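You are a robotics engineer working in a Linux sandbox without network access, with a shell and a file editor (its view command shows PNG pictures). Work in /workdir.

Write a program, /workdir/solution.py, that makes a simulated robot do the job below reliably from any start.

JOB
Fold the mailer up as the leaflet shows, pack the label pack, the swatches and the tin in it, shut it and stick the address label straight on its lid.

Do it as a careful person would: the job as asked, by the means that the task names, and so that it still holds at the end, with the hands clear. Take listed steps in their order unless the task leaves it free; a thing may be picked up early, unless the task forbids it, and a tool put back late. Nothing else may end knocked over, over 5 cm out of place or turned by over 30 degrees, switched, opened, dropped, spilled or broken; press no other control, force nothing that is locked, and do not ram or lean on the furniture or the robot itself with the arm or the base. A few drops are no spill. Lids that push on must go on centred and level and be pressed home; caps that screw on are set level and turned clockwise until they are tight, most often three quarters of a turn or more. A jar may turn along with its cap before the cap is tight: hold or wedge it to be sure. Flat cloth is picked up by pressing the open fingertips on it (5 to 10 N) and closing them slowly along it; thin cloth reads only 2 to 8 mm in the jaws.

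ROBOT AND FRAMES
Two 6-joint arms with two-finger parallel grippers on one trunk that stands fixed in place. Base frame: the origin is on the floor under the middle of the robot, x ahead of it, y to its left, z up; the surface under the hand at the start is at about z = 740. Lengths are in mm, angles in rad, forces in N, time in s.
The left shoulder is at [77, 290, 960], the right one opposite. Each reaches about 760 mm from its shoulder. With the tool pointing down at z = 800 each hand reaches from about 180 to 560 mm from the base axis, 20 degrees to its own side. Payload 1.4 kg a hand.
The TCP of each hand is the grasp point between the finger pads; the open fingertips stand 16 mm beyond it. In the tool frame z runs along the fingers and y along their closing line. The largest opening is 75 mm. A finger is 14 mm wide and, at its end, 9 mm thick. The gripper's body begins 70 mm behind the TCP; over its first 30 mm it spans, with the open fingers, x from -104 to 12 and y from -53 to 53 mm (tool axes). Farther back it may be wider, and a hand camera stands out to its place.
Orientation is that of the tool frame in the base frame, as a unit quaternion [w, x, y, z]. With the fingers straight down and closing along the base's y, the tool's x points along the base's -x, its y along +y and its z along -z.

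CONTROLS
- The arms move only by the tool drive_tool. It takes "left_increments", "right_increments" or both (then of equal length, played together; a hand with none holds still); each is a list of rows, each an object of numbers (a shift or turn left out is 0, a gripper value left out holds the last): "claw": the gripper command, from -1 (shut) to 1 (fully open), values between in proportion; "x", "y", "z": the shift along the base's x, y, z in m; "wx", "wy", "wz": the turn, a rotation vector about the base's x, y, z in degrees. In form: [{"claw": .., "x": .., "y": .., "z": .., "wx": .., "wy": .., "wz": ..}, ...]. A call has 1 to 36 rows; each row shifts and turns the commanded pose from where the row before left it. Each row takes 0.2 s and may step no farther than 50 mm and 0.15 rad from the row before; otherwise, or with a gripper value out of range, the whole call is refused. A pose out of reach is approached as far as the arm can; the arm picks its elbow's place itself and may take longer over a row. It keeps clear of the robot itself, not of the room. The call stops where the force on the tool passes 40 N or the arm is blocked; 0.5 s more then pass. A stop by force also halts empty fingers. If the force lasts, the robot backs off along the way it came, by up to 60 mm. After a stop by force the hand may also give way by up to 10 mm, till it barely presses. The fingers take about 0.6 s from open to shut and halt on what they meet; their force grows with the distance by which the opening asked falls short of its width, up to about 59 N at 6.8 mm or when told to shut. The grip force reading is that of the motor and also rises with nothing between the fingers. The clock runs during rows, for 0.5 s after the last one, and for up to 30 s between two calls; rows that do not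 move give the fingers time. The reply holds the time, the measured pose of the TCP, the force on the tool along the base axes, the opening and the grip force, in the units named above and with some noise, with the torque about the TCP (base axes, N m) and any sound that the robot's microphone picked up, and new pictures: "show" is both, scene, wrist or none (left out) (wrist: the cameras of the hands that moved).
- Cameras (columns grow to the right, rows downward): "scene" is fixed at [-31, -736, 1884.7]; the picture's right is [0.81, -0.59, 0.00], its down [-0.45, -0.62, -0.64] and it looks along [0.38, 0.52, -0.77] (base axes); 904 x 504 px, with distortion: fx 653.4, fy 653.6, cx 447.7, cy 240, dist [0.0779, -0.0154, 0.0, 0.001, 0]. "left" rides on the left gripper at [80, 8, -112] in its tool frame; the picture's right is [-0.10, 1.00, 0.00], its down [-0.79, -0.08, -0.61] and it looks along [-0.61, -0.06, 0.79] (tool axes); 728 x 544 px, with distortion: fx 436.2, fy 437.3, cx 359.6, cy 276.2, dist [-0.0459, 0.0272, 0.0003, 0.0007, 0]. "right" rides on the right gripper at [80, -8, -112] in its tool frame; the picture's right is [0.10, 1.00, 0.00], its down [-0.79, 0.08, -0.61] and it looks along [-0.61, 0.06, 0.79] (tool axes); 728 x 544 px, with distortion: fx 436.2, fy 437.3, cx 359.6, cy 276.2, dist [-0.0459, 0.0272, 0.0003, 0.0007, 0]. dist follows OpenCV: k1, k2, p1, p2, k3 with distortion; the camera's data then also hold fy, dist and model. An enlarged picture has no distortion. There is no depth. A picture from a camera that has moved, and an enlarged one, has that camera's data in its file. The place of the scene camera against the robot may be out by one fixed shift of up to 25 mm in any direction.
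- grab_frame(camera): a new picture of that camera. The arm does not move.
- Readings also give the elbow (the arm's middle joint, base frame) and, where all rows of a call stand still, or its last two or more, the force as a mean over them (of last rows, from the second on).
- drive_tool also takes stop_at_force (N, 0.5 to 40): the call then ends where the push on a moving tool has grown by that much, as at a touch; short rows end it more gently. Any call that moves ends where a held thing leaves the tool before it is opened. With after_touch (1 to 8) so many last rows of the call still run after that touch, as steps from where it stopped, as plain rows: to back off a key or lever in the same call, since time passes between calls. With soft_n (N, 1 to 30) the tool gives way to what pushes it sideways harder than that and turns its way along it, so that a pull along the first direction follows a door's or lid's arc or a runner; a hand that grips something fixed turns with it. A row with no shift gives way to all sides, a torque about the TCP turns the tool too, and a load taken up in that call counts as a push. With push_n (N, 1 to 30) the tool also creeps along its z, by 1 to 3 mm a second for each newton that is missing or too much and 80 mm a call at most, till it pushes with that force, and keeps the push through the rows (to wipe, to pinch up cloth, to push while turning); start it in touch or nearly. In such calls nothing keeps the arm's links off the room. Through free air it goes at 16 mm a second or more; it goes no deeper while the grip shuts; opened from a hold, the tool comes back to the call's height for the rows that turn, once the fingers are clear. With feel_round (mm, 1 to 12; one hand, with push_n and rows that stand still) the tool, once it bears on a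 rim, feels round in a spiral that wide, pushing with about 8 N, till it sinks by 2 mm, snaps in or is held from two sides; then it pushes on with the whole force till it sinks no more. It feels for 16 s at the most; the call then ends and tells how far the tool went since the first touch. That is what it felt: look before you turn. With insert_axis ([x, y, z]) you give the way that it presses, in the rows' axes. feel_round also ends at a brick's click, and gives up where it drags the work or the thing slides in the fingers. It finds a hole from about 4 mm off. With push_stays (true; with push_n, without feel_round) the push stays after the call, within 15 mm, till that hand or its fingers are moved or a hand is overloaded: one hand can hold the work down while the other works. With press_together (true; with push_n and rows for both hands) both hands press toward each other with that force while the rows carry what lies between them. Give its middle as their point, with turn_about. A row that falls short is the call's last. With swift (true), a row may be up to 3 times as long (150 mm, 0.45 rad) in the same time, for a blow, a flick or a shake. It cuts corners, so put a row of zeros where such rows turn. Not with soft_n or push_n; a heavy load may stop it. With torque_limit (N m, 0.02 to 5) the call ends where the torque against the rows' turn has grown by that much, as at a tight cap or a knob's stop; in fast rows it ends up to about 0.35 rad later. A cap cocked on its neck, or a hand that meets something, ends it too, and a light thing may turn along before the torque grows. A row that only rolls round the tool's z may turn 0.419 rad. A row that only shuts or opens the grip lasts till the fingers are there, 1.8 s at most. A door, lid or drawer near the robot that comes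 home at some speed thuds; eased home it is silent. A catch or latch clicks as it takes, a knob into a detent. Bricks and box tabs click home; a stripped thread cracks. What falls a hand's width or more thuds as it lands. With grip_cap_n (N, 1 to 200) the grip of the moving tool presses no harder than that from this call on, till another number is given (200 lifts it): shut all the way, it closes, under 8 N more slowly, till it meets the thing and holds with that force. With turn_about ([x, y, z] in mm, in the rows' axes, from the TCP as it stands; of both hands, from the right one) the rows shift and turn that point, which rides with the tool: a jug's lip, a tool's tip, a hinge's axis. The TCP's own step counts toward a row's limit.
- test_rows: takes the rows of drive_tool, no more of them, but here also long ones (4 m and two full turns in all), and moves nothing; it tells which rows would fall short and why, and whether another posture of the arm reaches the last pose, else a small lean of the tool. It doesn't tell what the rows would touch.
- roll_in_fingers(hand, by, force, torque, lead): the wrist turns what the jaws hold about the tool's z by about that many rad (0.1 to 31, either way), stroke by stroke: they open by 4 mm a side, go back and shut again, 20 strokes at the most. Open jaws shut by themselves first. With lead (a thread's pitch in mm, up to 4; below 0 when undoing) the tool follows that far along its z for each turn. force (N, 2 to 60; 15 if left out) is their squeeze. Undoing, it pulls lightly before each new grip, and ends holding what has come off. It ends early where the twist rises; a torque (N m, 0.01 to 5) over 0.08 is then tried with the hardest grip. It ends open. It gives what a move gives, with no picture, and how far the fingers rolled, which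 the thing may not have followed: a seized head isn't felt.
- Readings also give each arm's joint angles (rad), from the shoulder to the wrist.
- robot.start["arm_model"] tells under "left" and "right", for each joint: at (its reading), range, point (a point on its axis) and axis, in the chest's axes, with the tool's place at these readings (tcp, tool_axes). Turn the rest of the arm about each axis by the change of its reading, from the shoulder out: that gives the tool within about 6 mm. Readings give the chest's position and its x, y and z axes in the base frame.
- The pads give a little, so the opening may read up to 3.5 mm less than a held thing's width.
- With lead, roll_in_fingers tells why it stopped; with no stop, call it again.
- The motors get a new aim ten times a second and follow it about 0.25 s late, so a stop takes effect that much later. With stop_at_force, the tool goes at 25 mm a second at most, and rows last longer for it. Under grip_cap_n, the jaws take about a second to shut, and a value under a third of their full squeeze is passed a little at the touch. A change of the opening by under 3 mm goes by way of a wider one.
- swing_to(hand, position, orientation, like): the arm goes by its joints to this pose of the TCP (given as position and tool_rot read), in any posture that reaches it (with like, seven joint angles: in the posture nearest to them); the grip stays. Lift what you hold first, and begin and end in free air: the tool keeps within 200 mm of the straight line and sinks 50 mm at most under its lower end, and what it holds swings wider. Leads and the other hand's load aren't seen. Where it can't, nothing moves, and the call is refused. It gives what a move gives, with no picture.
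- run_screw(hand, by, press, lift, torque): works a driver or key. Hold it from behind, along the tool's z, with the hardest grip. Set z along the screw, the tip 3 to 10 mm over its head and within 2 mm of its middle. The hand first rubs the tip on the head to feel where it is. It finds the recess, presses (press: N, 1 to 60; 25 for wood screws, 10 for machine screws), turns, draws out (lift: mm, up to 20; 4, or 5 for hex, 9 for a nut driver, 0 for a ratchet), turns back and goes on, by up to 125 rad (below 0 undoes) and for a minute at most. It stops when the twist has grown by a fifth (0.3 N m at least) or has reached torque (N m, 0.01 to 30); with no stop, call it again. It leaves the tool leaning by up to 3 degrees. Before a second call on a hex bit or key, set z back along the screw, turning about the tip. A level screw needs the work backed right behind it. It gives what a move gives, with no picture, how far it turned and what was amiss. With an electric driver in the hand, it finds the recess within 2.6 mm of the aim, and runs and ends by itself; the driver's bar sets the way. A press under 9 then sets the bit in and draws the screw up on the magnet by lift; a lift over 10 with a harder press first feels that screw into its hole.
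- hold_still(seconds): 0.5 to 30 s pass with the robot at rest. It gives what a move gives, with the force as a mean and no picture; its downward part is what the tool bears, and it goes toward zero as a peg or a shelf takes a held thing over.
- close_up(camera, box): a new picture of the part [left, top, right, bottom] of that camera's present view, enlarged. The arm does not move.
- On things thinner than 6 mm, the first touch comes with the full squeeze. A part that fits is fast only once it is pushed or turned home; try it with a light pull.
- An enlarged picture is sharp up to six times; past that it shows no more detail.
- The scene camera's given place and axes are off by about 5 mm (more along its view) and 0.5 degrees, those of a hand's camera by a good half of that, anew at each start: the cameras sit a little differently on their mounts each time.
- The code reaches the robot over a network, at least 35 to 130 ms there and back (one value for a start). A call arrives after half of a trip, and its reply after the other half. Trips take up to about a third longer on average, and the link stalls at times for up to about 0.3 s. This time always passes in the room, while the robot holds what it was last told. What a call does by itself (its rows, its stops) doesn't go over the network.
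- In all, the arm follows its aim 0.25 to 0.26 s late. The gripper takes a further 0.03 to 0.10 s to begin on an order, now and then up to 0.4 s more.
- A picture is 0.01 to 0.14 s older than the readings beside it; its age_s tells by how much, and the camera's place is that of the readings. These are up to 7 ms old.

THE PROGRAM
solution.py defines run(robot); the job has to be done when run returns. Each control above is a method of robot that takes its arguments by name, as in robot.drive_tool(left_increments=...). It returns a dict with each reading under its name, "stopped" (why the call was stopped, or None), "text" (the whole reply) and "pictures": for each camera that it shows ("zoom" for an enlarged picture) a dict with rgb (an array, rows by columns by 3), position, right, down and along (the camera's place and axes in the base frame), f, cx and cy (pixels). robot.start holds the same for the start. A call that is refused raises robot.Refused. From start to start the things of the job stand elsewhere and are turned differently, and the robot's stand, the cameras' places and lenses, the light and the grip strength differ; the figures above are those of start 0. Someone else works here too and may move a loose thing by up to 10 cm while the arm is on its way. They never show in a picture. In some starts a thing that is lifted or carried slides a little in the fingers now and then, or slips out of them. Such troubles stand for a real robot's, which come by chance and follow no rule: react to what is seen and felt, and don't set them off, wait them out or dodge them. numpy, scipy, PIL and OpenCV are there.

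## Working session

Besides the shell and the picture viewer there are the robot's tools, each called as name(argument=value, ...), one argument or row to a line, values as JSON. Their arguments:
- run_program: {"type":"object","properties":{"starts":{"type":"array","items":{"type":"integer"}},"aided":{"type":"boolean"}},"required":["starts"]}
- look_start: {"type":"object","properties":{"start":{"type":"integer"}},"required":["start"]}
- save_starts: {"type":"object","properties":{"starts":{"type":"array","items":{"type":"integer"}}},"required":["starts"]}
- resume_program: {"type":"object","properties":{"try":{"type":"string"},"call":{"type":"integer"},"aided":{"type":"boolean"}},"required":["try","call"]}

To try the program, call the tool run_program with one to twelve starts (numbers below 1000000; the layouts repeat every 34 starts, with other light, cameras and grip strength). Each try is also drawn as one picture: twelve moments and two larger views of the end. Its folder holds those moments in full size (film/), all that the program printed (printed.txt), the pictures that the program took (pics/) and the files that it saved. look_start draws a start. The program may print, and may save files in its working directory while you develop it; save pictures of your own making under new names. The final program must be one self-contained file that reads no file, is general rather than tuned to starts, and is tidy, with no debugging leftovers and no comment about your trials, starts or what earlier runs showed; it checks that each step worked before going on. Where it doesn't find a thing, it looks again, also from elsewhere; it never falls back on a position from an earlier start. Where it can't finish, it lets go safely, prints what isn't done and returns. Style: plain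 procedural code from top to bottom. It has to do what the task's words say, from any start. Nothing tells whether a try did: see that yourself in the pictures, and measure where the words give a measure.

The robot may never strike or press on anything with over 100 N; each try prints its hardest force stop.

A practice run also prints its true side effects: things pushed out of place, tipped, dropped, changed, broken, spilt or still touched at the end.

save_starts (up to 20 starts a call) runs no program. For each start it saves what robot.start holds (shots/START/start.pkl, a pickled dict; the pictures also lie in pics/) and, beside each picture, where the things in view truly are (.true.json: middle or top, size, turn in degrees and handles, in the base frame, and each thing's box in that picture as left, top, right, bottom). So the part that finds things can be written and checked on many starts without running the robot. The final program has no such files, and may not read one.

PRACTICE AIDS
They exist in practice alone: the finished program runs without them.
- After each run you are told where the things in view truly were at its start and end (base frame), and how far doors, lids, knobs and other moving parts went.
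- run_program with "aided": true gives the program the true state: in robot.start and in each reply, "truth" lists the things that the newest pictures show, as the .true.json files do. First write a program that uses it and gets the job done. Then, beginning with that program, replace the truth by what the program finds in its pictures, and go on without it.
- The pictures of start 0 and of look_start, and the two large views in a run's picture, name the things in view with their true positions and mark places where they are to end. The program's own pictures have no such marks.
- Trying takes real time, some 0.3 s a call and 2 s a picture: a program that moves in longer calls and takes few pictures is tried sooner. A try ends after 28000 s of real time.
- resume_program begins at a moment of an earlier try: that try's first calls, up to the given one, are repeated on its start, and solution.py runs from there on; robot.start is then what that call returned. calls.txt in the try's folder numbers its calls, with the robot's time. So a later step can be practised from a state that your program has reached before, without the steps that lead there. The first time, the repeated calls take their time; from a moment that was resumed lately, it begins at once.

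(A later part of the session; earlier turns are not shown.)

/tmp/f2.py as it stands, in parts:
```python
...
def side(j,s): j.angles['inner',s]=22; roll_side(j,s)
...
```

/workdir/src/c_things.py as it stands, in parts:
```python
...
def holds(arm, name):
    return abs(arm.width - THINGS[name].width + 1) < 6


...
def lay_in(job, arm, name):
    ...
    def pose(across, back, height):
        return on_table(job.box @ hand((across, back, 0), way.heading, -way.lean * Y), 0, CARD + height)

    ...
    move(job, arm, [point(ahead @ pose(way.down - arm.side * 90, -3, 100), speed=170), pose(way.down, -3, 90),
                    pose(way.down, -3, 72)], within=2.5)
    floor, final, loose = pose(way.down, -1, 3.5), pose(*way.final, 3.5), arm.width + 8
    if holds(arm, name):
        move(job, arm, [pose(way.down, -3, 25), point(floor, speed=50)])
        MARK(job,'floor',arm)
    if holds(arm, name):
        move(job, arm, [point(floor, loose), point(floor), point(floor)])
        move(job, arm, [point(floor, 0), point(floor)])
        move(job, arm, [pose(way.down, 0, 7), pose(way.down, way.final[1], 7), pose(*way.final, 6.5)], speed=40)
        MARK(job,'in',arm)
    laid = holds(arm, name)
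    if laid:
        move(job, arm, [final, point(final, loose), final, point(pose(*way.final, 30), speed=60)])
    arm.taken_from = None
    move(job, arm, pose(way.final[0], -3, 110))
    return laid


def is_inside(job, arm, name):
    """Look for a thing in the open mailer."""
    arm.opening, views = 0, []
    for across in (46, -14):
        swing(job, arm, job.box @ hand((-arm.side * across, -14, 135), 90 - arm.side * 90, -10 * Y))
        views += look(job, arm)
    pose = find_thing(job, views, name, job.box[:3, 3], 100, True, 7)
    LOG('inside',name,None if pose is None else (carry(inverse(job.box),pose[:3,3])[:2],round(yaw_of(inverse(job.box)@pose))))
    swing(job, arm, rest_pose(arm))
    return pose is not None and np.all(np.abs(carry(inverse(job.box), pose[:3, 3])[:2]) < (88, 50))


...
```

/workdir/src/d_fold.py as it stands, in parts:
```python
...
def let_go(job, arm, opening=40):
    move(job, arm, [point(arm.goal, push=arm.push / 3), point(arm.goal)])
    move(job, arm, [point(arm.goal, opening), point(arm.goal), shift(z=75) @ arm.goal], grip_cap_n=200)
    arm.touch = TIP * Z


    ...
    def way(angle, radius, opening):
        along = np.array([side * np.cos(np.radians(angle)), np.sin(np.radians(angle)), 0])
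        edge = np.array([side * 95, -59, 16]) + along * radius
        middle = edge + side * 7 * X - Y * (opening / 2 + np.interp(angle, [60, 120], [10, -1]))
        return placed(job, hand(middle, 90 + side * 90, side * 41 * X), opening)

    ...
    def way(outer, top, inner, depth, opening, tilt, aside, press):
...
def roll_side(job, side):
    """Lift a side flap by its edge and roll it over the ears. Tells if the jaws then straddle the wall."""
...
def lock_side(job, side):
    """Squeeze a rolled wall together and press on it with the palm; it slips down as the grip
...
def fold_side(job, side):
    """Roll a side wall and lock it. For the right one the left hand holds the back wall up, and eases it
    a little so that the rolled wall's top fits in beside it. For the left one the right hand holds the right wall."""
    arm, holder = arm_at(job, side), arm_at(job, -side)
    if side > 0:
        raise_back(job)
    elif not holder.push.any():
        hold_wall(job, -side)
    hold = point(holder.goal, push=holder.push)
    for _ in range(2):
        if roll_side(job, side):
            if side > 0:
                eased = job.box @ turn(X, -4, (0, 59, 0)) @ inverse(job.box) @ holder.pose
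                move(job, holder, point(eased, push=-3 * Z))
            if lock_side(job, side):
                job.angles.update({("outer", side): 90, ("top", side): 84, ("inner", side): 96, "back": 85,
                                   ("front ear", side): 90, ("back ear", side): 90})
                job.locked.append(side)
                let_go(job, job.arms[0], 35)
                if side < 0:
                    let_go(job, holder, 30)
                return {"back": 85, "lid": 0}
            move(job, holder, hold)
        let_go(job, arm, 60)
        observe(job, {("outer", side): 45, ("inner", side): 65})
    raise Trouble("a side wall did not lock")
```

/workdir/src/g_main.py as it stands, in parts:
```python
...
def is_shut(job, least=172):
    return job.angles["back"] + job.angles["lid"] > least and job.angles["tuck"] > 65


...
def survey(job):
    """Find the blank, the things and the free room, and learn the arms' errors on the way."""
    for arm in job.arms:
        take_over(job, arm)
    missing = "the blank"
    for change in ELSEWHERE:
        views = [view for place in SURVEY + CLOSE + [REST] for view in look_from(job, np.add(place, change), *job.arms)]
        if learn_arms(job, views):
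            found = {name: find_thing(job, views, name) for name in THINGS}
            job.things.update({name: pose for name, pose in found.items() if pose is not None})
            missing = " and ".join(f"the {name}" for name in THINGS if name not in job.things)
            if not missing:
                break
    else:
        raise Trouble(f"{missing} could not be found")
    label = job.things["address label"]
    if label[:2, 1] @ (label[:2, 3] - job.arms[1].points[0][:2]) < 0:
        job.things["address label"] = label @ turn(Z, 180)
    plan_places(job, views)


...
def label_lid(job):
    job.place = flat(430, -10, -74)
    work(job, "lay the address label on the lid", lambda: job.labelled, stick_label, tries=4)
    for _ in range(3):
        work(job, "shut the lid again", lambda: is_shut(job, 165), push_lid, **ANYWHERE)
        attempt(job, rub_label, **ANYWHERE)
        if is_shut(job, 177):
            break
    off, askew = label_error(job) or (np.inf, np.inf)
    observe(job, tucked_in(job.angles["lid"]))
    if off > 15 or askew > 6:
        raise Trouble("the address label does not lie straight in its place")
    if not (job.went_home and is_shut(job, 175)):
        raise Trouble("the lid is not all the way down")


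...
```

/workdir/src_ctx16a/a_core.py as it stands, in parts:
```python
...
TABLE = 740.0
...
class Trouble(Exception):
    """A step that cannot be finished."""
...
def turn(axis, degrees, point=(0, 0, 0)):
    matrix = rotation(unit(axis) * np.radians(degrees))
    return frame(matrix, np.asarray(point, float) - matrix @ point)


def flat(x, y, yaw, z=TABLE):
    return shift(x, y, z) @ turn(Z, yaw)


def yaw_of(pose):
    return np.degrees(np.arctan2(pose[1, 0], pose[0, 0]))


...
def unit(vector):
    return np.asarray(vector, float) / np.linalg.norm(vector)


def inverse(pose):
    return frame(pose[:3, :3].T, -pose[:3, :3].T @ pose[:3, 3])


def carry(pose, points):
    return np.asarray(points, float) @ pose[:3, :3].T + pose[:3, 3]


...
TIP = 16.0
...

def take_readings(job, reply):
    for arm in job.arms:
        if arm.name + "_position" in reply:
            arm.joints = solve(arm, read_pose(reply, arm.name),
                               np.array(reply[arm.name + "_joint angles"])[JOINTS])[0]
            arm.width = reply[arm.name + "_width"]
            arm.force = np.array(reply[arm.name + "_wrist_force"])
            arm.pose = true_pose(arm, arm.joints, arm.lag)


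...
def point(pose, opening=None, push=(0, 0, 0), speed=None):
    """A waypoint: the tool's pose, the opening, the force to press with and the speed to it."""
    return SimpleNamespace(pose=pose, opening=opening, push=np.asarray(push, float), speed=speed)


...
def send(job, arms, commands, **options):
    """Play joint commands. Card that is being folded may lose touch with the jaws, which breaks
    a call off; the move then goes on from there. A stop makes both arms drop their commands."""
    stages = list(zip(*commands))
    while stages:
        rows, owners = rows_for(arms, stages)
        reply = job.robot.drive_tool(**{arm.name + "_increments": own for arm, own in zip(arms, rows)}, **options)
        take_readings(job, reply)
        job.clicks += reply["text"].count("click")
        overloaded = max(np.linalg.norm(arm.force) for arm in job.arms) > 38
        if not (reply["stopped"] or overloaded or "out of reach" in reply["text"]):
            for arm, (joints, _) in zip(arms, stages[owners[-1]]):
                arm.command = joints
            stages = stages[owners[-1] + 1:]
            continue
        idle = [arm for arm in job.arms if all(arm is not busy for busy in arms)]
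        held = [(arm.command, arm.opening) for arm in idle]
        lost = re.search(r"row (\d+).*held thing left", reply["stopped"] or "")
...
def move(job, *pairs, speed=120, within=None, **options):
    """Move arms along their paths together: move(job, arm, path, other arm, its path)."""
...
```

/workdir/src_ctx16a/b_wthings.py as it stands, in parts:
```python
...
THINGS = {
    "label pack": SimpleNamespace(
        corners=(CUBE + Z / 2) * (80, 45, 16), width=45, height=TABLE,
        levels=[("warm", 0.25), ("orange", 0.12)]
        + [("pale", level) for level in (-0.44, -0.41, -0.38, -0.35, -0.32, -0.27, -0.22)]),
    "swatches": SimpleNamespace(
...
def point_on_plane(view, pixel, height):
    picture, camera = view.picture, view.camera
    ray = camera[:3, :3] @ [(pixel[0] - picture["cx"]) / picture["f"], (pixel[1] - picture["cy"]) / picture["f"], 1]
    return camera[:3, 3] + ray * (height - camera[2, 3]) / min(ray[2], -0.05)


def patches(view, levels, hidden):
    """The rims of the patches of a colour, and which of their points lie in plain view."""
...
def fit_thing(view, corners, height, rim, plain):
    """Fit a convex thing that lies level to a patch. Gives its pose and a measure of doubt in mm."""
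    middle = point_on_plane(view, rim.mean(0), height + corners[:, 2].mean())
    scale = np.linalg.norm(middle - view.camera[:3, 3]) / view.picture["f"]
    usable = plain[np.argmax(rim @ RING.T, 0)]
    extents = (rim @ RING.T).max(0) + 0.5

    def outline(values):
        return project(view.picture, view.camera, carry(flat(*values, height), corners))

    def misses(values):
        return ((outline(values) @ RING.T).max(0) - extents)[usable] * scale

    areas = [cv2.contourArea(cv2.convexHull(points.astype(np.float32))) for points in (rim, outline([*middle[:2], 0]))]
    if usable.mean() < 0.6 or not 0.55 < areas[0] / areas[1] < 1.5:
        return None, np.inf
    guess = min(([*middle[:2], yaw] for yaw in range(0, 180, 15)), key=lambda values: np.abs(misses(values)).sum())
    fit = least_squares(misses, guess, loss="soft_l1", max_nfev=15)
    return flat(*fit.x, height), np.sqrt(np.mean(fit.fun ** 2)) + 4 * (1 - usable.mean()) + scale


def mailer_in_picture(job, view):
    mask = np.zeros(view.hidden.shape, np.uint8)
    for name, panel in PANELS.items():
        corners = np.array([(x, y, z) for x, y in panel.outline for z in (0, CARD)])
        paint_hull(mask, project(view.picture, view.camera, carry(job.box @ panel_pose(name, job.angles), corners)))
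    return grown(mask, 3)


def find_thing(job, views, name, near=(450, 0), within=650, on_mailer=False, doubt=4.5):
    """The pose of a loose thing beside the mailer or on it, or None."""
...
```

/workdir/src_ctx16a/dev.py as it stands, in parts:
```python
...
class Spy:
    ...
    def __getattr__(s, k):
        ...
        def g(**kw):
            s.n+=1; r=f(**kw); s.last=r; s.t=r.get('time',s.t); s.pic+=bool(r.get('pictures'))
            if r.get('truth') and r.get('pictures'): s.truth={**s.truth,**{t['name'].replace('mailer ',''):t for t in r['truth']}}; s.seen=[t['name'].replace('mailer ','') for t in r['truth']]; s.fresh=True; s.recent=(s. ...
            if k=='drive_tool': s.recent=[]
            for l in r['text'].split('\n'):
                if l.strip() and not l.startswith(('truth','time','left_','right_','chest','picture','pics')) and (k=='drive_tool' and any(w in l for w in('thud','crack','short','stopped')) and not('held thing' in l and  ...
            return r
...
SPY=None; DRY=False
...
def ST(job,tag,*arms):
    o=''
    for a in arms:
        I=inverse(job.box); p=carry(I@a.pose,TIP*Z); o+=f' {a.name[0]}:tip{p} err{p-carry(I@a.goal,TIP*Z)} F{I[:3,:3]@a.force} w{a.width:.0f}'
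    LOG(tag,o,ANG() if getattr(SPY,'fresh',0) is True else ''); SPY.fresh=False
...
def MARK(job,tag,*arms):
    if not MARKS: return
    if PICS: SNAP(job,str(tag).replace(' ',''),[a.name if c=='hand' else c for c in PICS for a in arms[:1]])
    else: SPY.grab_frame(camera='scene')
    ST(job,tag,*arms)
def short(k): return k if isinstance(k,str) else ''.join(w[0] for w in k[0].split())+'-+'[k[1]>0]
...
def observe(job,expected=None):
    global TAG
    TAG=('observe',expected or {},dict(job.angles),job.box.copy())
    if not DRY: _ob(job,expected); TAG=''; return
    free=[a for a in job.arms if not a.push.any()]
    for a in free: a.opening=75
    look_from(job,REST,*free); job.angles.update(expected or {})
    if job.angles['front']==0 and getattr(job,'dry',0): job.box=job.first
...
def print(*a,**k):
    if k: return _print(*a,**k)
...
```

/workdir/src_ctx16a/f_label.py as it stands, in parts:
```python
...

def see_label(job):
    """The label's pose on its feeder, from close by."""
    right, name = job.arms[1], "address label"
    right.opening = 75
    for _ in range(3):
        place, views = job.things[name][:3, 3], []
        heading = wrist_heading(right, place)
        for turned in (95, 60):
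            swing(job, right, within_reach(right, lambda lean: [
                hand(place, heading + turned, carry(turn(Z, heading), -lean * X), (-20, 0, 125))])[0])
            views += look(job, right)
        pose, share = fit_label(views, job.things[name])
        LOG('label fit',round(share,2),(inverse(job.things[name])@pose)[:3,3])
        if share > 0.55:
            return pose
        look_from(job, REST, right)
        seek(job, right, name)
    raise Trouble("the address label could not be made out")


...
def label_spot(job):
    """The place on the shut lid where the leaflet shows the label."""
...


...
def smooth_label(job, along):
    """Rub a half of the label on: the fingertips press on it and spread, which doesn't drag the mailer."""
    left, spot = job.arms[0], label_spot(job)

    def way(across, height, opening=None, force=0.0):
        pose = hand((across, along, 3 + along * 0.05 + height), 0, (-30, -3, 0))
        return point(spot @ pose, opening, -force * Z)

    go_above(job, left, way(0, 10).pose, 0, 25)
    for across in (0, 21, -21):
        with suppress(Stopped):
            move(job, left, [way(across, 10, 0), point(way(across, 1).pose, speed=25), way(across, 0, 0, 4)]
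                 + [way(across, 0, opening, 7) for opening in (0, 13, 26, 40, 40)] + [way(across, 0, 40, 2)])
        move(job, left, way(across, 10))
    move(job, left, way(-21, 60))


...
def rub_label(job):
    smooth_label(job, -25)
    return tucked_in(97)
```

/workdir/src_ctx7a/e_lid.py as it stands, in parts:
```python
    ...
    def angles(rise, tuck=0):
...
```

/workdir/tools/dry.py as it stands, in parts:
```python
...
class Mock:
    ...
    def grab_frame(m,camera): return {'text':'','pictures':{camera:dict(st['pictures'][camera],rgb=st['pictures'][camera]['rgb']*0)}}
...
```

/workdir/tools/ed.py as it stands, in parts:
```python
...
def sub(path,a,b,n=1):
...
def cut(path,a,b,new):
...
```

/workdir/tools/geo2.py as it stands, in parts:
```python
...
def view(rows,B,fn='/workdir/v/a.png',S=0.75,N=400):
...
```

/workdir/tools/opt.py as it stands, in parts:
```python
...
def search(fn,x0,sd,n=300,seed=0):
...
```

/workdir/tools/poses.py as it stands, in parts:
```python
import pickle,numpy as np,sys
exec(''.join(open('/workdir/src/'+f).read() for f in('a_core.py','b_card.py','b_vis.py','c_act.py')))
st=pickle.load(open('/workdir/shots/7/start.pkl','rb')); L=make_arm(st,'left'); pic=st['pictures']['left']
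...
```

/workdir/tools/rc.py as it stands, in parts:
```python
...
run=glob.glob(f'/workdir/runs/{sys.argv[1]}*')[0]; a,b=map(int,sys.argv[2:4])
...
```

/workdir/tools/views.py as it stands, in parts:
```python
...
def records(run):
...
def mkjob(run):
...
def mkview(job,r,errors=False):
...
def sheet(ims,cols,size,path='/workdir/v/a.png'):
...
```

```bash
cd /workdir && cat src/e_lid.py
```

```text
# ---------------------------------------------------------------- shutting the lid

def both(job, make_path):
    """Each hand with the path for its side of the mailer."""
    return [item for side in (-1, 1) for item in (arm_at(job, side), make_path(side))]


def crease_wings(job):
    """Both hands take a wing each and bend it forward, so that the two turns cancel."""
    def grip(side, angle):
        upright = panel_pose("lid", {"back": 90})
        pose = inverse(upright) @ hand(carry(upright, (side * 121, 190, CARD / 2)), 90 + side * 90, side * 56 * X)
        return job.box @ panel_pose(("wing", side), {**job.angles, ("wing", side): angle}) @ pose

    start = {side: job.angles["wing", side] for side in (-1, 1)}
    for arm in job.arms:
        arm.opening = 36
    swing(job, *both(job, lambda side: grip(side, start[side]) @ shift(z=-42)))
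    move(job, *both(job, lambda side: point(grip(side, start[side]), speed=70)), within=2.5, grip_cap_n=200)
    move(job, *both(job, lambda side: point(grip(side, start[side]), 0)))
    MARK(job,'gripped',*job.arms)
    move(job, *both(job, lambda side: [grip(side, angle) for angle in np.linspace(start[side], 73, 5)[1:]]))
    MARK(job,'bent',*job.arms)
    move(job, *both(job, lambda side: [grip(side, 58), grip(side, 40), point(grip(side, 40), 36),
                                       point(grip(side, 40)), grip(side, 40) @ shift(z=-50)]))
    return {("wing", -1): 35, ("wing", 1): 35, "lid": 0}


def wing_way(job, side, wing, lid, clamp=0.0, back_off=0.0):
    upright = panel_pose("lid", {"back": 90})
    panel = panel_pose(("wing", side), {"back": 90, ("wing", side): wing})
    tilt = np.interp(lid, [84, 140, 180], [-12, -23, -55]) + np.interp(wing, [40, 85], [12, 0])
    pose = turn(Z, -side * 4) @ turn(X, tilt) @ hand((0, 0, 0), 90 + side * 90, side * 50 * X)
    corners = carry(pose, [(x, y, TIP) for x in (-7, 7) for y in (-17, 17)])
    corner = corners[np.argmin(corners @ (side * X + Y))]
    place = carry(panel, (side * 127, 207, -back_off))
    lowered = panel_pose("lid", {"back": job.angles["back"], "lid": lid - job.angles["back"]}) @ inverse(upright)
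    tipped = lid - job.angles["back"] - job.angles["lid"]
    push = (panel[:3, 2] * min(2.5, (wing - min(job.angles["wing", side], 50)) / 14) - side * clamp * X
            - Z * clamp * 0.55 * np.sin(np.radians(lid)) - Y * spring(175, tipped) / 150)
    return placed(job, lowered @ shift(*place - corner) @ pose, 27, lowered[:3, :3] @ push * (not back_off))


def lower_wings(job):
    """One fingertip of each hand folds a wing in till the other bears on its crease. The hands
    then draw the lid down between them till the wings are inside the side walls, come back to
    where friction alone can hold it, and ease off slowly."""
    def way(*values):
        return wing_way(job, *values)

    start, lid = {side: job.angles["wing", side] for side in (-1, 1)}, job.angles["back"] + job.angles["lid"]
    rest = 127 if start[-1] + start[1] < 90 else 123
    for arm in job.arms:
        arm.opening = 27
    swing(job, *both(job, lambda side: shift(*job.box[:3, 0] * side * 40) @ way(side, start[side], lid, 0, 12).pose))
    move(job, *both(job, lambda side: way(side, start[side], lid, 0, 12)), within=2.5)
    move(job, *both(job, lambda side: [way(side, wing, lid) for wing in np.linspace(start[side], 93, 5)[1:]]), speed=60)
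    MARK(job,'in',*job.arms)
    move(job, *both(job, lambda side: [way(side, 94, lid, 3), way(side, 94, lid, 7)]), speed=60)
    MARK(job,'clamp',*job.arms)
    for angle in np.linspace(lid, 146, 5)[1:]:
        move(job, *both(job, lambda side: way(side, 94, angle, 7)), speed=60)
        MARK(job,round(angle),*job.arms)
    move(job, *both(job, lambda side: [way(side, 94, rest, 7), way(side, 94, rest, 3)]), speed=50)
    move(job, *both(job, lambda side: way(side, 91, rest, 0, 5)), speed=8)
    move(job, *both(job, lambda side: [way(side, 90, rest, 0, 12), way(side, 90, rest, 0, 12).pose @ shift(z=-40)]))
    return {("wing", -1): 87, ("wing", 1): 87, "lid": 42}


def fold_tuck(job):
    """The left hand holds the lid across a wing. The right one pushes the tuck over with one
    finger and squeezes it against the lid."""
    left, right = job.arms
    lid = panel_pose("lid", job.angles) @ shift(0, 236.4, CARD / 2) @ turn(X, -90)

    def way(angle, radius, opening, pressing=1):
        along, normal = direction(Y, 90 + angle), direction(Y, 180 + angle)
        finger = along * radius - normal * CARD / 2 + Y * np.interp(angle, [70, 110], [6.5, 0])
        pose = (shift(*finger + 18 * X) @ turn(X, np.interp(angle, [0, 50, 100], [24, 14, 0]))
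                @ hand(Y * opening / 2 + 4 * Z, 180, 36 * X))
        return placed(job, lid @ pose, opening, lid[:3, :3] @ normal * pressing * spring(164, max(angle, 0)) / radius)

    def squeezing(forward, opening, press=0):
        return placed(job, lid @ hand((18, -forward, -29), 180, 36 * X), opening, -press * Z)

    grip = job.box @ lid @ hand((-75, 0, -46), 0, -68 * X)
    path = [way(-20, 46, 0), way(-5, 43, 0), way(25, 45, 0, 1.4), way(45, 52, 0, 1.6), way(60, 49, 0, 1.5),
            way(65, 45, 20, 1.3), way(70, 42, 40), way(76, 40, 60), way(95, 38, 60), way(115, 37, 60), way(133, 36, 60)]
    left.opening, right.opening = 48, 0
    swing(job, left, grip @ shift(z=-85), right, shift(0, -140, 45) @ path[0].pose)
    move(job, left, grip, right, [shift(z=40) @ path[0].pose, path[0].pose], within=2.5, grip_cap_n=200)
    move(job, left, [point(grip, 0), point(grip), point(grip, push=-4 * Z), point(grip, push=-8 * Z)])
    MARK(job,'held',left,right)
    move(job, right, path[1:4], speed=70)
    MARK(job,'stretch',left,right)
    for force in (1.5, 3, 4.5, 6, 7.5):
        if (carry(right.pose, TIP * Z) - carry(right.goal, TIP * Z)) @ job.box[:3, 1] < 5:
            break
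        move(job, right, [point(path[3].pose, push=path[3].push - force * job.box[:3, 1])] * 2)
        MARK(job,f'more {force}',right)
    for stretch in (path[4:5], path[5:]):
        move(job, right, stretch, speed=70)
        MARK(job,'stretch',left,right)
    move(job, right, [squeezing(10, 44, 2), squeezing(6, 28, 2), squeezing(4, 21, 2)])
    depth = -carry(inverse(job.box @ lid) @ right.pose, TIP * Z)[2]
    LOG('depth',round(depth,1))
    move(job, right, [squeezing(4, np.clip(0.53 * depth - 2.5, 7, 17), 2)] * 3)
    MARK(job,'squeezed',left,right)
    away = way(85, 38, 60, 0)
    move(job, right, [squeezing(6, 28), squeezing(12, 50), way(133, 36, 60, 0), way(110, 37, 60, 0), away,
                      shift(z=40) @ away.pose, shift(0, -160, 40) @ away.pose])
    move(job, left, [point(grip), point(grip, 36), point(grip), grip @ shift(z=-75)])
    return {"tuck": 82, "lid": 0, ("wing", -1): 0, ("wing", 1): 0}


def tucked_in(lid):
    """The angles to expect of a lid that is down or nearly so: the front wall holds its tuck flap in."""
    return {"lid": lid, "tuck": 95}


def push_lid(job):
    """The open jaws straddle the lid's front edge, which draws the tuck in as the lid goes down."""
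    right = job.arms[1]

    def way(rise, opening, force, gap=0.0):
        lid = panel_pose("lid", {"back": job.angles["back"], "lid": 180 - job.angles["back"] - rise})
        tilt = np.interp(rise, [0, 16, 24], [0, 22, 28]) if rise < 24 else 52 - rise
        pose = turn(X, tilt) @ hand((0, 0, 0), 180, 22 * X)
        corner = carry(pose, (0, 0, TIP)) + carry(turn(X, tilt), (-6.5, opening / 2, -2.6))
        return placed(job, shift(*carry(lid, (0, 206, -gap)) - corner) @ pose, opening, (0, 0.3 * force, -force))

    rise = max(42, 180 - job.angles["back"] - job.angles["lid"])
    right.opening = 56
    swing(job, right, shift(0, -130, 50) @ way(rise, 56, 0, 12).pose)
    move(job, right, [shift(z=35) @ way(rise, 56, 0, 12).pose, way(rise, 56, 0, 12)], within=2)
    for opening in (26, 21, 17):
        move(job, right, [way(rise - 2, 46, 0.5), way(39, opening + 5, 1.5), way(34, opening, 2)], speed=50)
        MARK(job,34,right)
        if right.pose[2, 3] - right.goal[2, 3] > 12:
            raise Trouble("the wings have caught on the side walls")
        move(job, right, [way(27, opening, 2.5), way(20, opening, 3)], speed=40)
        MARK(job,20,right)
        if right.pose[2, 3] - right.goal[2, 3] < 5.5:
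            break
        move(job, right, [way(30, opening, 1), way(38, 46, 0.5), way(rise, 56, 0)], speed=40)
    else:
        raise Trouble("the tuck flap does not go in")
    move(job, right, [way(19, 42, 3), way(17, 54, 3), way(8, 54, 3.5), way(0, 54, 4)], speed=50)
    MARK(job,0,right)
    move(job, right, [way(-2, 54, 8), way(-2, 54, 12), way(-2, 54, 12)], speed=60)
    MARK(job,'pressed',right)
    job.went_home = right.pose[2, 3] - right.goal[2, 3] < 2
    move(job, right, [way(0, 54, 3), way(5, 54, 1.5), way(12, 54, 1)], speed=20)
    move(job, right, [way(25, 54, 0), way(40, 54, 0), way(40, 54, 0, 40)], speed=30)
    return tucked_in(97)


def shift_shut_box(job, goal):
    """Take the shut mailer between the two hands and slide it to another place."""
    def way(side, box, gap=0.0, force=0.0, height=30.0):
        pose = hand((side * (104 + gap), 0, height), 90, (side * 18, -8, 0))
        return point(box @ pose, 0, -side * force * box[:3, 0])

    for arm in job.arms:
        arm.opening = 0
    swing(job, *both(job, lambda side: way(side, job.box, 14, 0, 100).pose))
    move(job, *both(job, lambda side: way(side, job.box, 14)), within=3)
    move(job, *both(job, lambda side: [way(side, job.box), way(side, job.box, 0, 3.5)]), speed=50)
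    places = [between(job.box, goal, 0.5), goal]
    move(job, *both(job, lambda side: [way(side, place, 0, 3.5) for place in places]), speed=70)
    move(job, *both(job, lambda side: [way(side, goal), way(side, goal, 14), way(side, goal, 14, 0, 100)]))
    job.box = goal
```

```bash
cd /workdir && cat tools/rc.py; grep -h "truly" runs/100_start42/log.txt runs/099_start108/log.txt| cut -c1-80; python3 - <<'E'
import glob,re,subprocess
for d in sorted(glob.glob('runs/09[689]*start*')+glob.glob('runs/100*')):
    try: L=open(d+'/log.txt').read().split('\n')
    except: continue
    f=[int(l[1:].split()[0]) for l in L if 'final label' in l]
    if len(f)<2: continue
    o=subprocess.run(['python3','-W','ignore','tools/rc.py',d[5:],str(f[0]),str(f[-1]),'l'],capture_output=True,text=True).stdout
    z=[re.search(r'tip\[(.*?)\]',l).group(1).split()[2] for l in o.split('\n') if re.search(r'push\[\s*-?0\s+-?0\s+-2\]',l)]
    e=[l for l in L if ' END' in l][0]
    print(d[5:],z,re.findall(r' [BL][=~]\S+',e))
E
```

```text
"""rc.py RUN FROM TO [hand]: tip place, error and force in the box frame of the last observation"""
exec(open('/workdir/tools/views.py').read())
def every(p):
    f=open(p,'rb')
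    try:
        while 1: yield pickle.load(f)
    except EOFError: return
run=glob.glob(f'/workdir/runs/{sys.argv[1]}*')[0]; a,b=map(int,sys.argv[2:4])
S=[s for s in every(run+'/states.pkl') if s[0]<=a] if os.path.exists(run+'/states.pkl') else []
if S: I=inverse(S[-1][3])
else: I=inverse(flat(*eval(os.environ['BOX'])))
rows={}
for n,name,cmd,aim,q,lag,push,F,M,P in every(run+'/rec.pkl'):
    if a<=n<=b and (len(sys.argv)<5 or name[0]==sys.argv[4]): rows.setdefault(n,{})[name]=f'{name[0]} tip{carry(I@P,TIP*Z).round().astype(int)} push{(I[:3,:3]@push).round().astype(int)} F{(I[:3,:3]@F).round().astype(int)} w{cmd:.1f}'
for n,r in rows.items(): print(n,'  '.join(r.values()))
[433 787s]    truly False [-50.8 -10.9  11. ]
[482 850s]    truly True [ 2.  7. 11.]
[507 887s]    truly True [50.1 -1.3 11. ]
[473 822s]    truly True [-38.2   8.3  11. ]
[502 860s]    truly True [ 2.8 10.1 11. ]
[527 894s]    truly True [50. -5. 11.]
096_start41 ['66', '67', '64'] [' B~89', ' L~94']
096_start52 ['67', '67', '65'] [' B=90', ' L=93']
096_start55 ['78', '77', '75'] [' B~88', ' L=75']
096_start57 ['66', '67', '65'] [' B=90', ' L=92']
096_start58 ['67', '67', '64'] [' B~85', ' L=97']
096_start61 ['67', '67', '66'] [' B~87', ' L=96']
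096_start62 ['66', '66', '64'] [' B~83', ' L=99']
096_start66 ['65', '66', '65'] [' B~84', ' L~99']
096_start67 ['78', '77', '76'] [' B~85', ' L~89']
098_start110 ['79', '78', '76', '79', '78', '76', '79', '78', '77'] [' B=91', ' L=84']
098_start55 ['65', '66', '64'] [' B=91', ' L=91']
098_start67 ['65', '64', '64', '66', '66', '65'] [' B~84', ' L=98']
098_start69 ['67', '67', '67'] [' B=87', ' L=95']
098_start77 ['66', '66', '64'] [' B=91', ' L=92']
099_start108 ['65', '66', '66'] [' B=91', ' L=87']
099_start132 ['66', '67', '65'] [' B=91', ' L=91']
099_start38 ['65', '66', '64'] [' B=91', ' L=92']
099_start46 ['66', '66', '66'] [' B=91', ' L=92']
099_start49 ['67', '67', '66'] [' B=88', ' L=95']
099_start56 ['66', '67', '64'] [' B=91', ' L=92']
100_start36 ['64', '65', '64'] [' B=90', ' L=92']
100_start42 ['66', '67', '64'] [' B=90', ' L=93']
100_start45 ['67', '67', '65'] [' B=90', ' L=92']
100_start59 ['65', '65', '63'] [' B=90', ' L=92']
100_start60 ['64', '65', '63'] [' B~83', ' L~99']
100_start78 ['67', '68', '67'] [' B~88', ' L=95']
```

```bash
cd /workdir && for d in runs/09[5689]*start* runs/100*; do echo "${d#runs/} $(grep -h 'truly\|inside' $d/log.txt | sed -E 's/^\[[0-9]+ [0-9]+s\] +//; s/truly //; s/array//; s/ +/ /g' | paste -sd'|')"; done | grep "|" | cut -c1-210 | grep -n "False" ; echo; for d in runs/09[5689]*start* runs/100*; do grep -h 'truly' $d/log.txt; done | wc -l;  ./sl 100_start42 412 445 200
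```

```text
22:098_start69 True [-39.5 7.9 11. ]|True [ 3.1 18.2 11. ]|False [458.2 66.1 8. ]|inside tin None|True [57.2 -1. 11. ]
31:100_start42 False [-50.8 -10.9 11. ]|inside label pack (([-41.4, 5.4]), 89)|True [ 2. 7. 11.]|True [50.1 -1.3 11. ]

105
[427 780s] floor  l:tip[-44.4  -5.5  21. ] err[-4.4 -4.5 11.3] F[-0.3 -4.7 14.3] w44 F=90 B=84 L=-1 lW=-1 rW~-1 box=[394, -2, 741],-90,t0
[431 785s] in  l:tip[-35.   13.5  21.1] err[ 7.  -0.5  8.4] F[-0.4 -1.9  6.6] w0 F=90 B=84 lW=-1 rW~-1 box=[405, -6, 741],-91,t0
[433 787s]    truly False [-50.8 -10.9  11. ]
[439 795s] inside label pack (array([-41.4,   5.4]), 89)
[444 800s] ==> (400,-9,-91) sh0.84 OFF[ 2.9 -1.4] 0.1 t0
```

```bash
cd /workdir && python3 -W ignore tools/rc.py 100_start42 412 433 l; ./sl 100_start42 395 428 200; python3 - <<'E'
exec(open('/workdir/tools/views.py').read())
R=[r for r in records('100_start42') if 405<r['n']<=440]
print([(r['n'],r['tag'] if isinstance(r['tag'],str) else 'obs') for r in R])
import glob
P=sorted(glob.glob('runs/100_start42/pics/43[0-9]*png')+glob.glob('runs/100_start42/pics/42[0-9]*png')); print(P)
sheet([cv2.imdecode(r['png'],1) for r in R if r['name']=='left'][-4:],2,(728,544))
E
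```

```text
412 l tip[-295  -13   29] push[0 0 0] F[ 0 -1  0] w74.9
413 l tip[-297   -5   31] push[0 0 0] F[-1  1 -2] w74.9
414 l tip[-296   -3   35] push[0 0 0] F[ 0  2 -1] w74.9
415 l tip[-295  -11   31] push[0 0 0] F[0 0 1] w74.9
416 l tip[-295  -11   31] push[0 0 0] F[ 0 -1  0] w74.9
417 l tip[-296  -10    5] push[0 0 0] F[0 0 0] w44.1
418 l tip[-295   -1   34] push[0 0 0] F[ 0 -1 -2] w44.1
419 l tip[-295   -4  107] push[0 0 0] F[-1  0 -2] w44.1
420 l tip[-295   -9  105] push[0 0 0] F[ 1  0 -1] w44.1
421 l tip[-280  -48  110] push[0 0 0] F[0 2 0] w43.7
422 l tip[-42  -8  73] push[0 0 0] F[0 1 1] w43.7
423 l tip[-39  -5  74] push[0 0 0] F[ 1 -1 -2] w43.7
424 l tip[-39  -3  75] push[0 0 0] F[ 1  0 -2] w43.7
425 l tip[-40  -4  76] push[0 0 0] F[-1  0 -2] w43.7
426 l tip[-44  -5  21] push[0 0 0] F[ 0 -5 14] w43.7
428 l tip[-42  -2  22] push[0 0 0] F[-2 -5 11] w51.9
429 l tip[-37   3  21] push[0 0 0] F[-1 -2  6] w0.1
430 l tip[-35  13  21] push[0 0 0] F[ 0 -2  7] w0.1
432 l tip[-40   0 117] push[0 0 0] F[-1  0 -2] w0.1
[395 733s] ==> (370,-74,-99) sh0.84 back:84 lid:-2
[408 755s] ==> (384,1,-90) sh0.81
[427 780s] floor  l:tip[-44.4  -5.5  21. ] err[-4.4 -4.5 11.3] F[-0.3 -4.7 14.3] w44 F=90 B=84 L=-1 lW=-1 rW~-1 box=[394, -2, 741],-90,t0
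[(407, 'obs'), (408, 'obs'), (411, 'seek label pack'), (436, 'inside label pack'), (439, 'inside label pack')]
['runs/100_start42/pics/421_scene.png', 'runs/100_start42/pics/425_scene.png', 'runs/100_start42/pics/433_left.png', 'runs/100_start42/pics/434_right.png']
```

View /workdir/v/a.png

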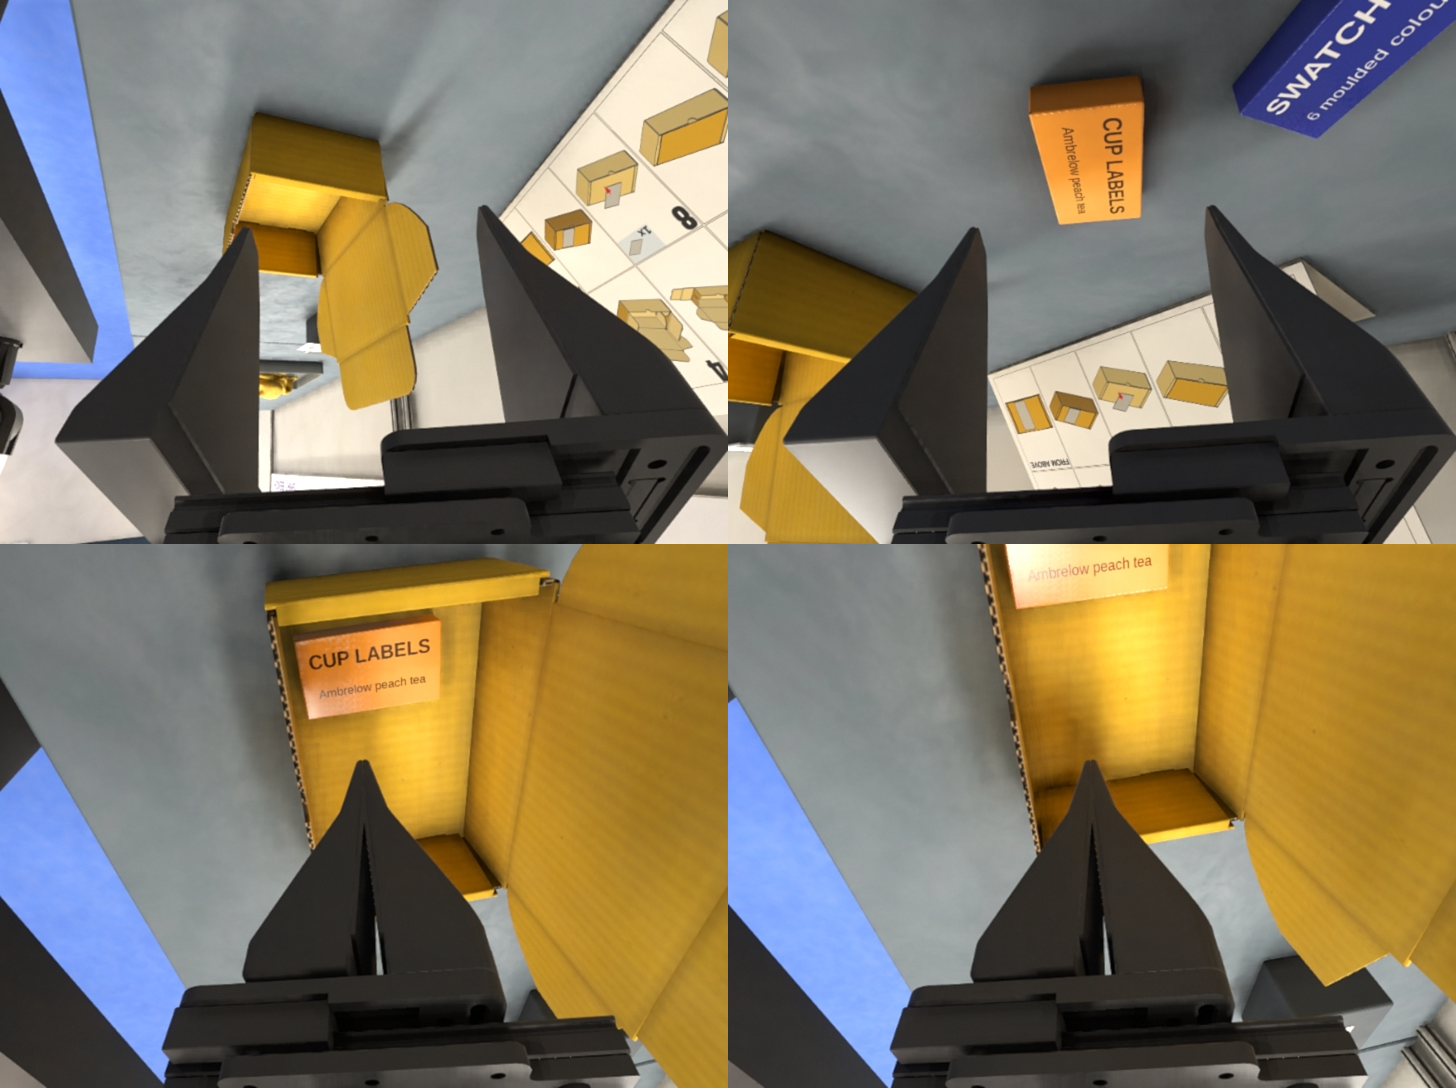

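```bash
cd /workdir && cp -r src src_ctx17a && python3 - <<'E'
exec(open('/workdir/tools/ed.py').read())
sub('a_core.py','''def take_readings(job, reply):
    for arm''','''def take_readings(job, reply):
    job.clicks += reply["text"].count("click")
    for arm''')
sub('a_core.py','''        job.clicks += reply["text"].count("click")
        overloaded''','''        overloaded''')
sub('dev.py',"    else: SPY.grab_frame(camera='scene')\n    ST(","    else: job.clicks+=SPY.grab_frame(camera='scene')['text'].count('click')\n    ST(")
sub('dev.py',"if l.strip() and not l.startswith(","if 'heard' in l or l.strip() and not l.startswith(")
cut('d_fold.py','''    for _ in range(2):
        if roll_side(job, side):''','''    raise Trouble("a side wall did not lock")''','''    for _ in range(2):
        rolled = roll_side(job, side)
        if rolled:
            if side > 0:
                eased = job.box @ turn(X, -4, (0, 59, 0)) @ inverse(job.box) @ holder.pose
                move(job, holder, point(eased, push=-3 * Z))
            if lock_side(job, side):
                break
            move(job, holder, hold)
        let_go(job, arm, 60)
        observe(job, {("outer", side): 45, ("inner", side): 65})
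    else:
        if not rolled or job.angles["outer", side] < 82:
        ''')
sub('d_fold.py','''    raise Trouble("a side wall did not lock")''','''    raise Trouble("a side wall did not lock")
    job.angles.update({("outer", side): 90, ("top", side): 84, ("inner", side): 96, "back": 85,
                       ("front ear", side): 90, ("back ear", side): 90})
    job.locked.append(side)
    let_go(job, job.arms[0], 35)
    if side < 0:
        let_go(job, holder, 30)
    return {"back": 85, "lid": 0}''')
sub('d_fold.py','''    """Roll a side wall and lock it. For the right one the left hand holds the back wall up, and eases it
    a little so that the rolled wall's top fits in beside it. For the left one the right hand holds the right wall."""''',
'''    """Roll a side wall and lock it. For the right one the left hand holds the back wall up, and eases it
    a little so that the rolled wall's top fits in beside it. For the left one the right hand holds the right wall.
    A wall is locked if it has clicked, or if it has been pressed again and again and stays up by itself."""''')
sub('b_wthings.py','''    scale = np.linalg.norm(middle - view.camera[:3, 3]) / view.picture["f"]
''','''    sight = view.camera[:3, 3] - middle
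    scale = np.linalg.norm(sight) / view.picture["f"]
''')
sub('b_wthings.py','''    return flat(*fit.x, height), np.sqrt(np.mean(fit.fun ** 2)) + 4 * (1 - usable.mean()) + scale
''','''    grazing = 0.5 / np.clip(unit(sight)[2], 0.1, 0.5)
    return flat(*fit.x, height), (np.sqrt(np.mean(fit.fun ** 2)) + scale) * grazing + 4 * (1 - usable.mean())
''')
sub('g_main.py','''    label = job.things["address label"]
    if label[:2, 1] @ (label[:2, 3] - job.arms[1].points[0][:2]) < 0:
        job.things["address label"] = label @ turn(Z, 180)
''','''    job.things["address label"] = pointing_away(job.arms[1], job.things["address label"])
''')
sub('f_label.py','''def see_label(job):''','''def pointing_away(arm, label):
    """The label's pose with its y away from the arm, since the free end hangs over the feeder's near side."""
    return label if label[:2, 1] @ (label[:2, 3] - arm.points[0][:2]) > 0 else label @ turn(Z, 180)


def see_label(job):''')
sub('f_label.py','''            return pose
        look_from''','''            return pointing_away(right, pose)
        look_from''')
sub('f_label.py','''    """Rub a half of the label on: the fingertips press on it and spread, which doesn't drag the mailer."""
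    left, spot = job.arms[0], label_spot(job)
''','''    """Rub a half of the label on: the fingertips press on it and spread, which doesn't drag the mailer.
    Gives the height at which they felt the lid."""
    left, spot, heights = job.arms[0], label_spot(job), []
''')
sub('f_label.py','''        move(job, left, way(across, 10))
    move(job, left, way(-21, 60))
''','''        heights.append(carry(left.pose, TIP * Z)[2] - TABLE)
        move(job, left, way(across, 10))
    move(job, left, way(-21, 60))
    return np.median(heights)
''')
sub('f_label.py','''    smooth_label(job, -25)
''','''    job.went_home = smooth_label(job, -25) < 72
''')
sub('g_main.py','''        if is_shut(job, 177):''','''        if job.went_home and is_shut(job, 177):''')
sub('c_things.py','''        move(job, arm, [point(floor, 0), point(floor)])
        move(job, arm, [pose(way.down, 0, 7)''','''        move(job, arm, [point(floor, 0), point(floor)])
    if holds(arm, name):
        move(job, arm, [pose(way.down, 0, 7)''')
E
sed -n '/^def fold_side/,$p' src/d_fold.py
cat > tools/survey_check.py <<'E'
exec(open('/workdir/tools/views.py').read())
import multiprocessing as mp
def one(run):
    try:
        j=pickle.load(open(f'/workdir/runs/{run}/job.pkl','rb')); f=open(f'/workdir/runs/{run}/views.pkl','rb'); R=[]
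        while 1:
            r=pickle.load(f)
            if r['n']>46: break
            R.append(r)
    except Exception as e: return run+' skip'
    job=mkjob(run); job.box=j['box']; job.angles=j['angles']; job.clearance=np.zeros((1,1))
    for a,b in zip(job.arms,j['arms']): a.error=b.error
    V=[mkview(job,r) for r in R]; o=run
    for n in THINGS:
        p=find_thing(job,V,n); t=R[-1]['truth'].get(n)
        old=j['things'][n]
        if p is None: o+=f' {n[:3]}:NONE'; continue
        if t:
            T=np.array(t['centre'][:2]); e,e0=(np.linalg.norm(q[:2,3]-T) for q in (p,old))
            if abs(e-e0)>2 or e>12: o+=f' {n[:3]}:{e0:.0f}>{e:.0f}'
    return o
if __name__=='__main__':
    cv2.setNumThreads(1)
    runs=[d.split('/')[-1] for p in sys.argv[1:] for d in sorted(glob.glob('/workdir/runs/'+p))]
    with mp.Pool(2) as p:
        out=p.map(one,runs,1)
    print(len(out),'runs'); print('\n'.join(o for o in out if ' ' in o))
E
time python3 -W ignore tools/survey_check.py '09[5-9]*' '100*'
```

```text
def fold_side(job, side):
    """Roll a side wall and lock it. For the right one the left hand holds the back wall up, and eases it
    a little so that the rolled wall's top fits in beside it. For the left one the right hand holds the right wall.
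    A wall is locked if it has clicked, or if it has been pressed again and again and stays up by itself."""
    arm, holder = arm_at(job, side), arm_at(job, -side)
    if side > 0:
        raise_back(job)
    elif not holder.push.any():
        hold_wall(job, -side)
    hold = point(holder.goal, push=holder.push)
    for _ in range(2):
        rolled = roll_side(job, side)
        if rolled:
            if side > 0:
                eased = job.box @ turn(X, -4, (0, 59, 0)) @ inverse(job.box) @ holder.pose
                move(job, holder, point(eased, push=-3 * Z))
            if lock_side(job, side):
                break
            move(job, holder, hold)
        let_go(job, arm, 60)
        observe(job, {("outer", side): 45, ("inner", side): 65})
    else:
        if not rolled or job.angles["outer", side] < 82:
            raise Trouble("a side wall did not lock")
    job.angles.update({("outer", side): 90, ("top", side): 84, ("inner", side): 96, "back": 85,
                       ("front ear", side): 90, ("back ear", side): 90})
    job.locked.append(side)
    let_go(job, job.arms[0], 35)
    if side < 0:
        let_go(job, holder, 30)
    return {"back": 85, "lid": 0}
54 runs
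095_start68 tin:17>17 add:18>18
095_start71 lab:15>15 swa:15>15 add:12>13
095_start75 add:NONE
095_start81 lab:17>17 swa:19>19
096_start52 tin:14>14 add:14>14
096_start53 swa:4>6 add:NONE
096_start57 swa:8>10 tin:24>24 add:23>23
096_start58 lab:15>15 swa:13>13 tin:17>17 add:19>19
096_start63 tin:21>21 add:24>22
096_start66 lab:32>31 swa:25>25 tin:25>25 add:36>36
097_start110 skip
097_start53 skip
097_start55 skip
097_start65 skip
097_start67 skip
097_start74 skip
097_start79 skip
097_start83 skip
097_start88 skip
098_start67 lab:60>3
099_start108 lab:8>10 swa:14>12 add:15>15
099_start54 tin:6>1
100_start36 add:NONE
100_start50 add:54>7
100_start54 tin:6>2
real	2m6.411s
user	3m52.243s
sys	0m4.489s
```

```bash
cd /workdir && python3 -W ignore - <<'E'
exec(open('/workdir/tools/views.py').read())
for run in ('095_start75','096_start53','100_start36','100_start50'):
    R=[r for r in records(run) if r['n']<=46]
    job=mkjob(run); j=pickle.load(open(f'runs/{run}/job.pkl','rb'))
    job.box=j['box']; job.angles=j['angles']; job.clearance=np.zeros((1,1))
    for a,b in zip(job.arms,j['arms']): a.error=b.error
    print(run,R[-1]['truth']['address label']['centre'])
    for r in R:
        v=mkview(job,r); thing=THINGS['address label']; hidden=v.hidden|mailer_in_picture(job,v); best=[]
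        for rim,plain in patches(v,thing.levels,hidden):
            place=point_on_plane(v,rim.mean(0),815)
            if place[0]<790 and np.linalg.norm(place[:2]-(450,0))<650:
                p,d=fit_thing(v,thing.corners,815,rim,plain)
                if d<11: best.append((round(d,1),p[:2,3].round().tolist(),round(yaw_of(p)),round(unit(v.camera[:3,3]-p[:3,3])[2],2),round(np.linalg.norm(v.camera[:3,3]-p[:3,3]))))
        if best: print('  ',r['n'],r['name'],min(best))
E
```

```text
095_start75 [540.0, -438.0, 815.0]
   6 right (np.float64(6.3), [546.0, -435.0], 127, np.float64(0.69), 384)
   10 right (np.float64(5.0), [541.0, -434.0], 117, np.float64(0.58), 455)
   18 right (np.float64(8.9), [755.0, 196.0], 128, np.float64(0.39), 737)
   21 left (np.float64(6.6), [480.0, 129.0], 8, np.float64(0.54), 297)
   25 left (np.float64(9.2), [311.0, 121.0], 141, np.float64(0.99), 221)
   26 right (np.float64(9.8), [558.0, 61.0], 115, np.float64(0.61), 351)
   30 right (np.float64(5.9), [540.0, -437.0], 113, np.float64(0.26), 411)
   46 right (np.float64(10.4), [517.0, 41.0], 168, np.float64(0.39), 531)
096_start53 [403.0, -494.0, 815.0]
   6 right (np.float64(5.8), [402.0, -495.0], 63, np.float64(0.91), 311)
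   13 left (np.float64(6.7), [766.0, 196.0], 77, np.float64(0.56), 552)
   17 left (np.float64(6.4), [634.0, 200.0], 175, np.float64(0.6), 489)
   18 right (np.float64(9.8), [758.0, 153.0], 129, np.float64(0.41), 726)
100_start36 [499.0, -375.0, 815.0]
   9 left (np.float64(7.2), [521.0, 387.0], 7, np.float64(0.61), 422)
   10 right (np.float64(6.6), [471.0, -391.0], 168, np.float64(0.65), 395)
   14 right (np.float64(10.8), [501.0, -373.0], 25, np.float64(0.82), 373)
   18 right (np.float64(8.4), [694.0, 170.0], 6, np.float64(0.42), 691)
   30 right (np.float64(5.9), [495.0, -383.0], 133, np.float64(0.31), 348)
100_start50 [446.0, -418.0, 815.0]
   6 right (np.float64(8.0), [443.0, -420.0], 107, np.float64(0.84), 333)
   10 right (np.float64(3.3), [442.0, -424.0], 105, np.float64(0.66), 400)
   42 right (np.float64(10.3), [205.0, -298.0], -4, np.float64(0.79), 287)
   46 right (np.float64(8.3), [733.0, -23.0], 108, np.float64(0.35), 624)
```

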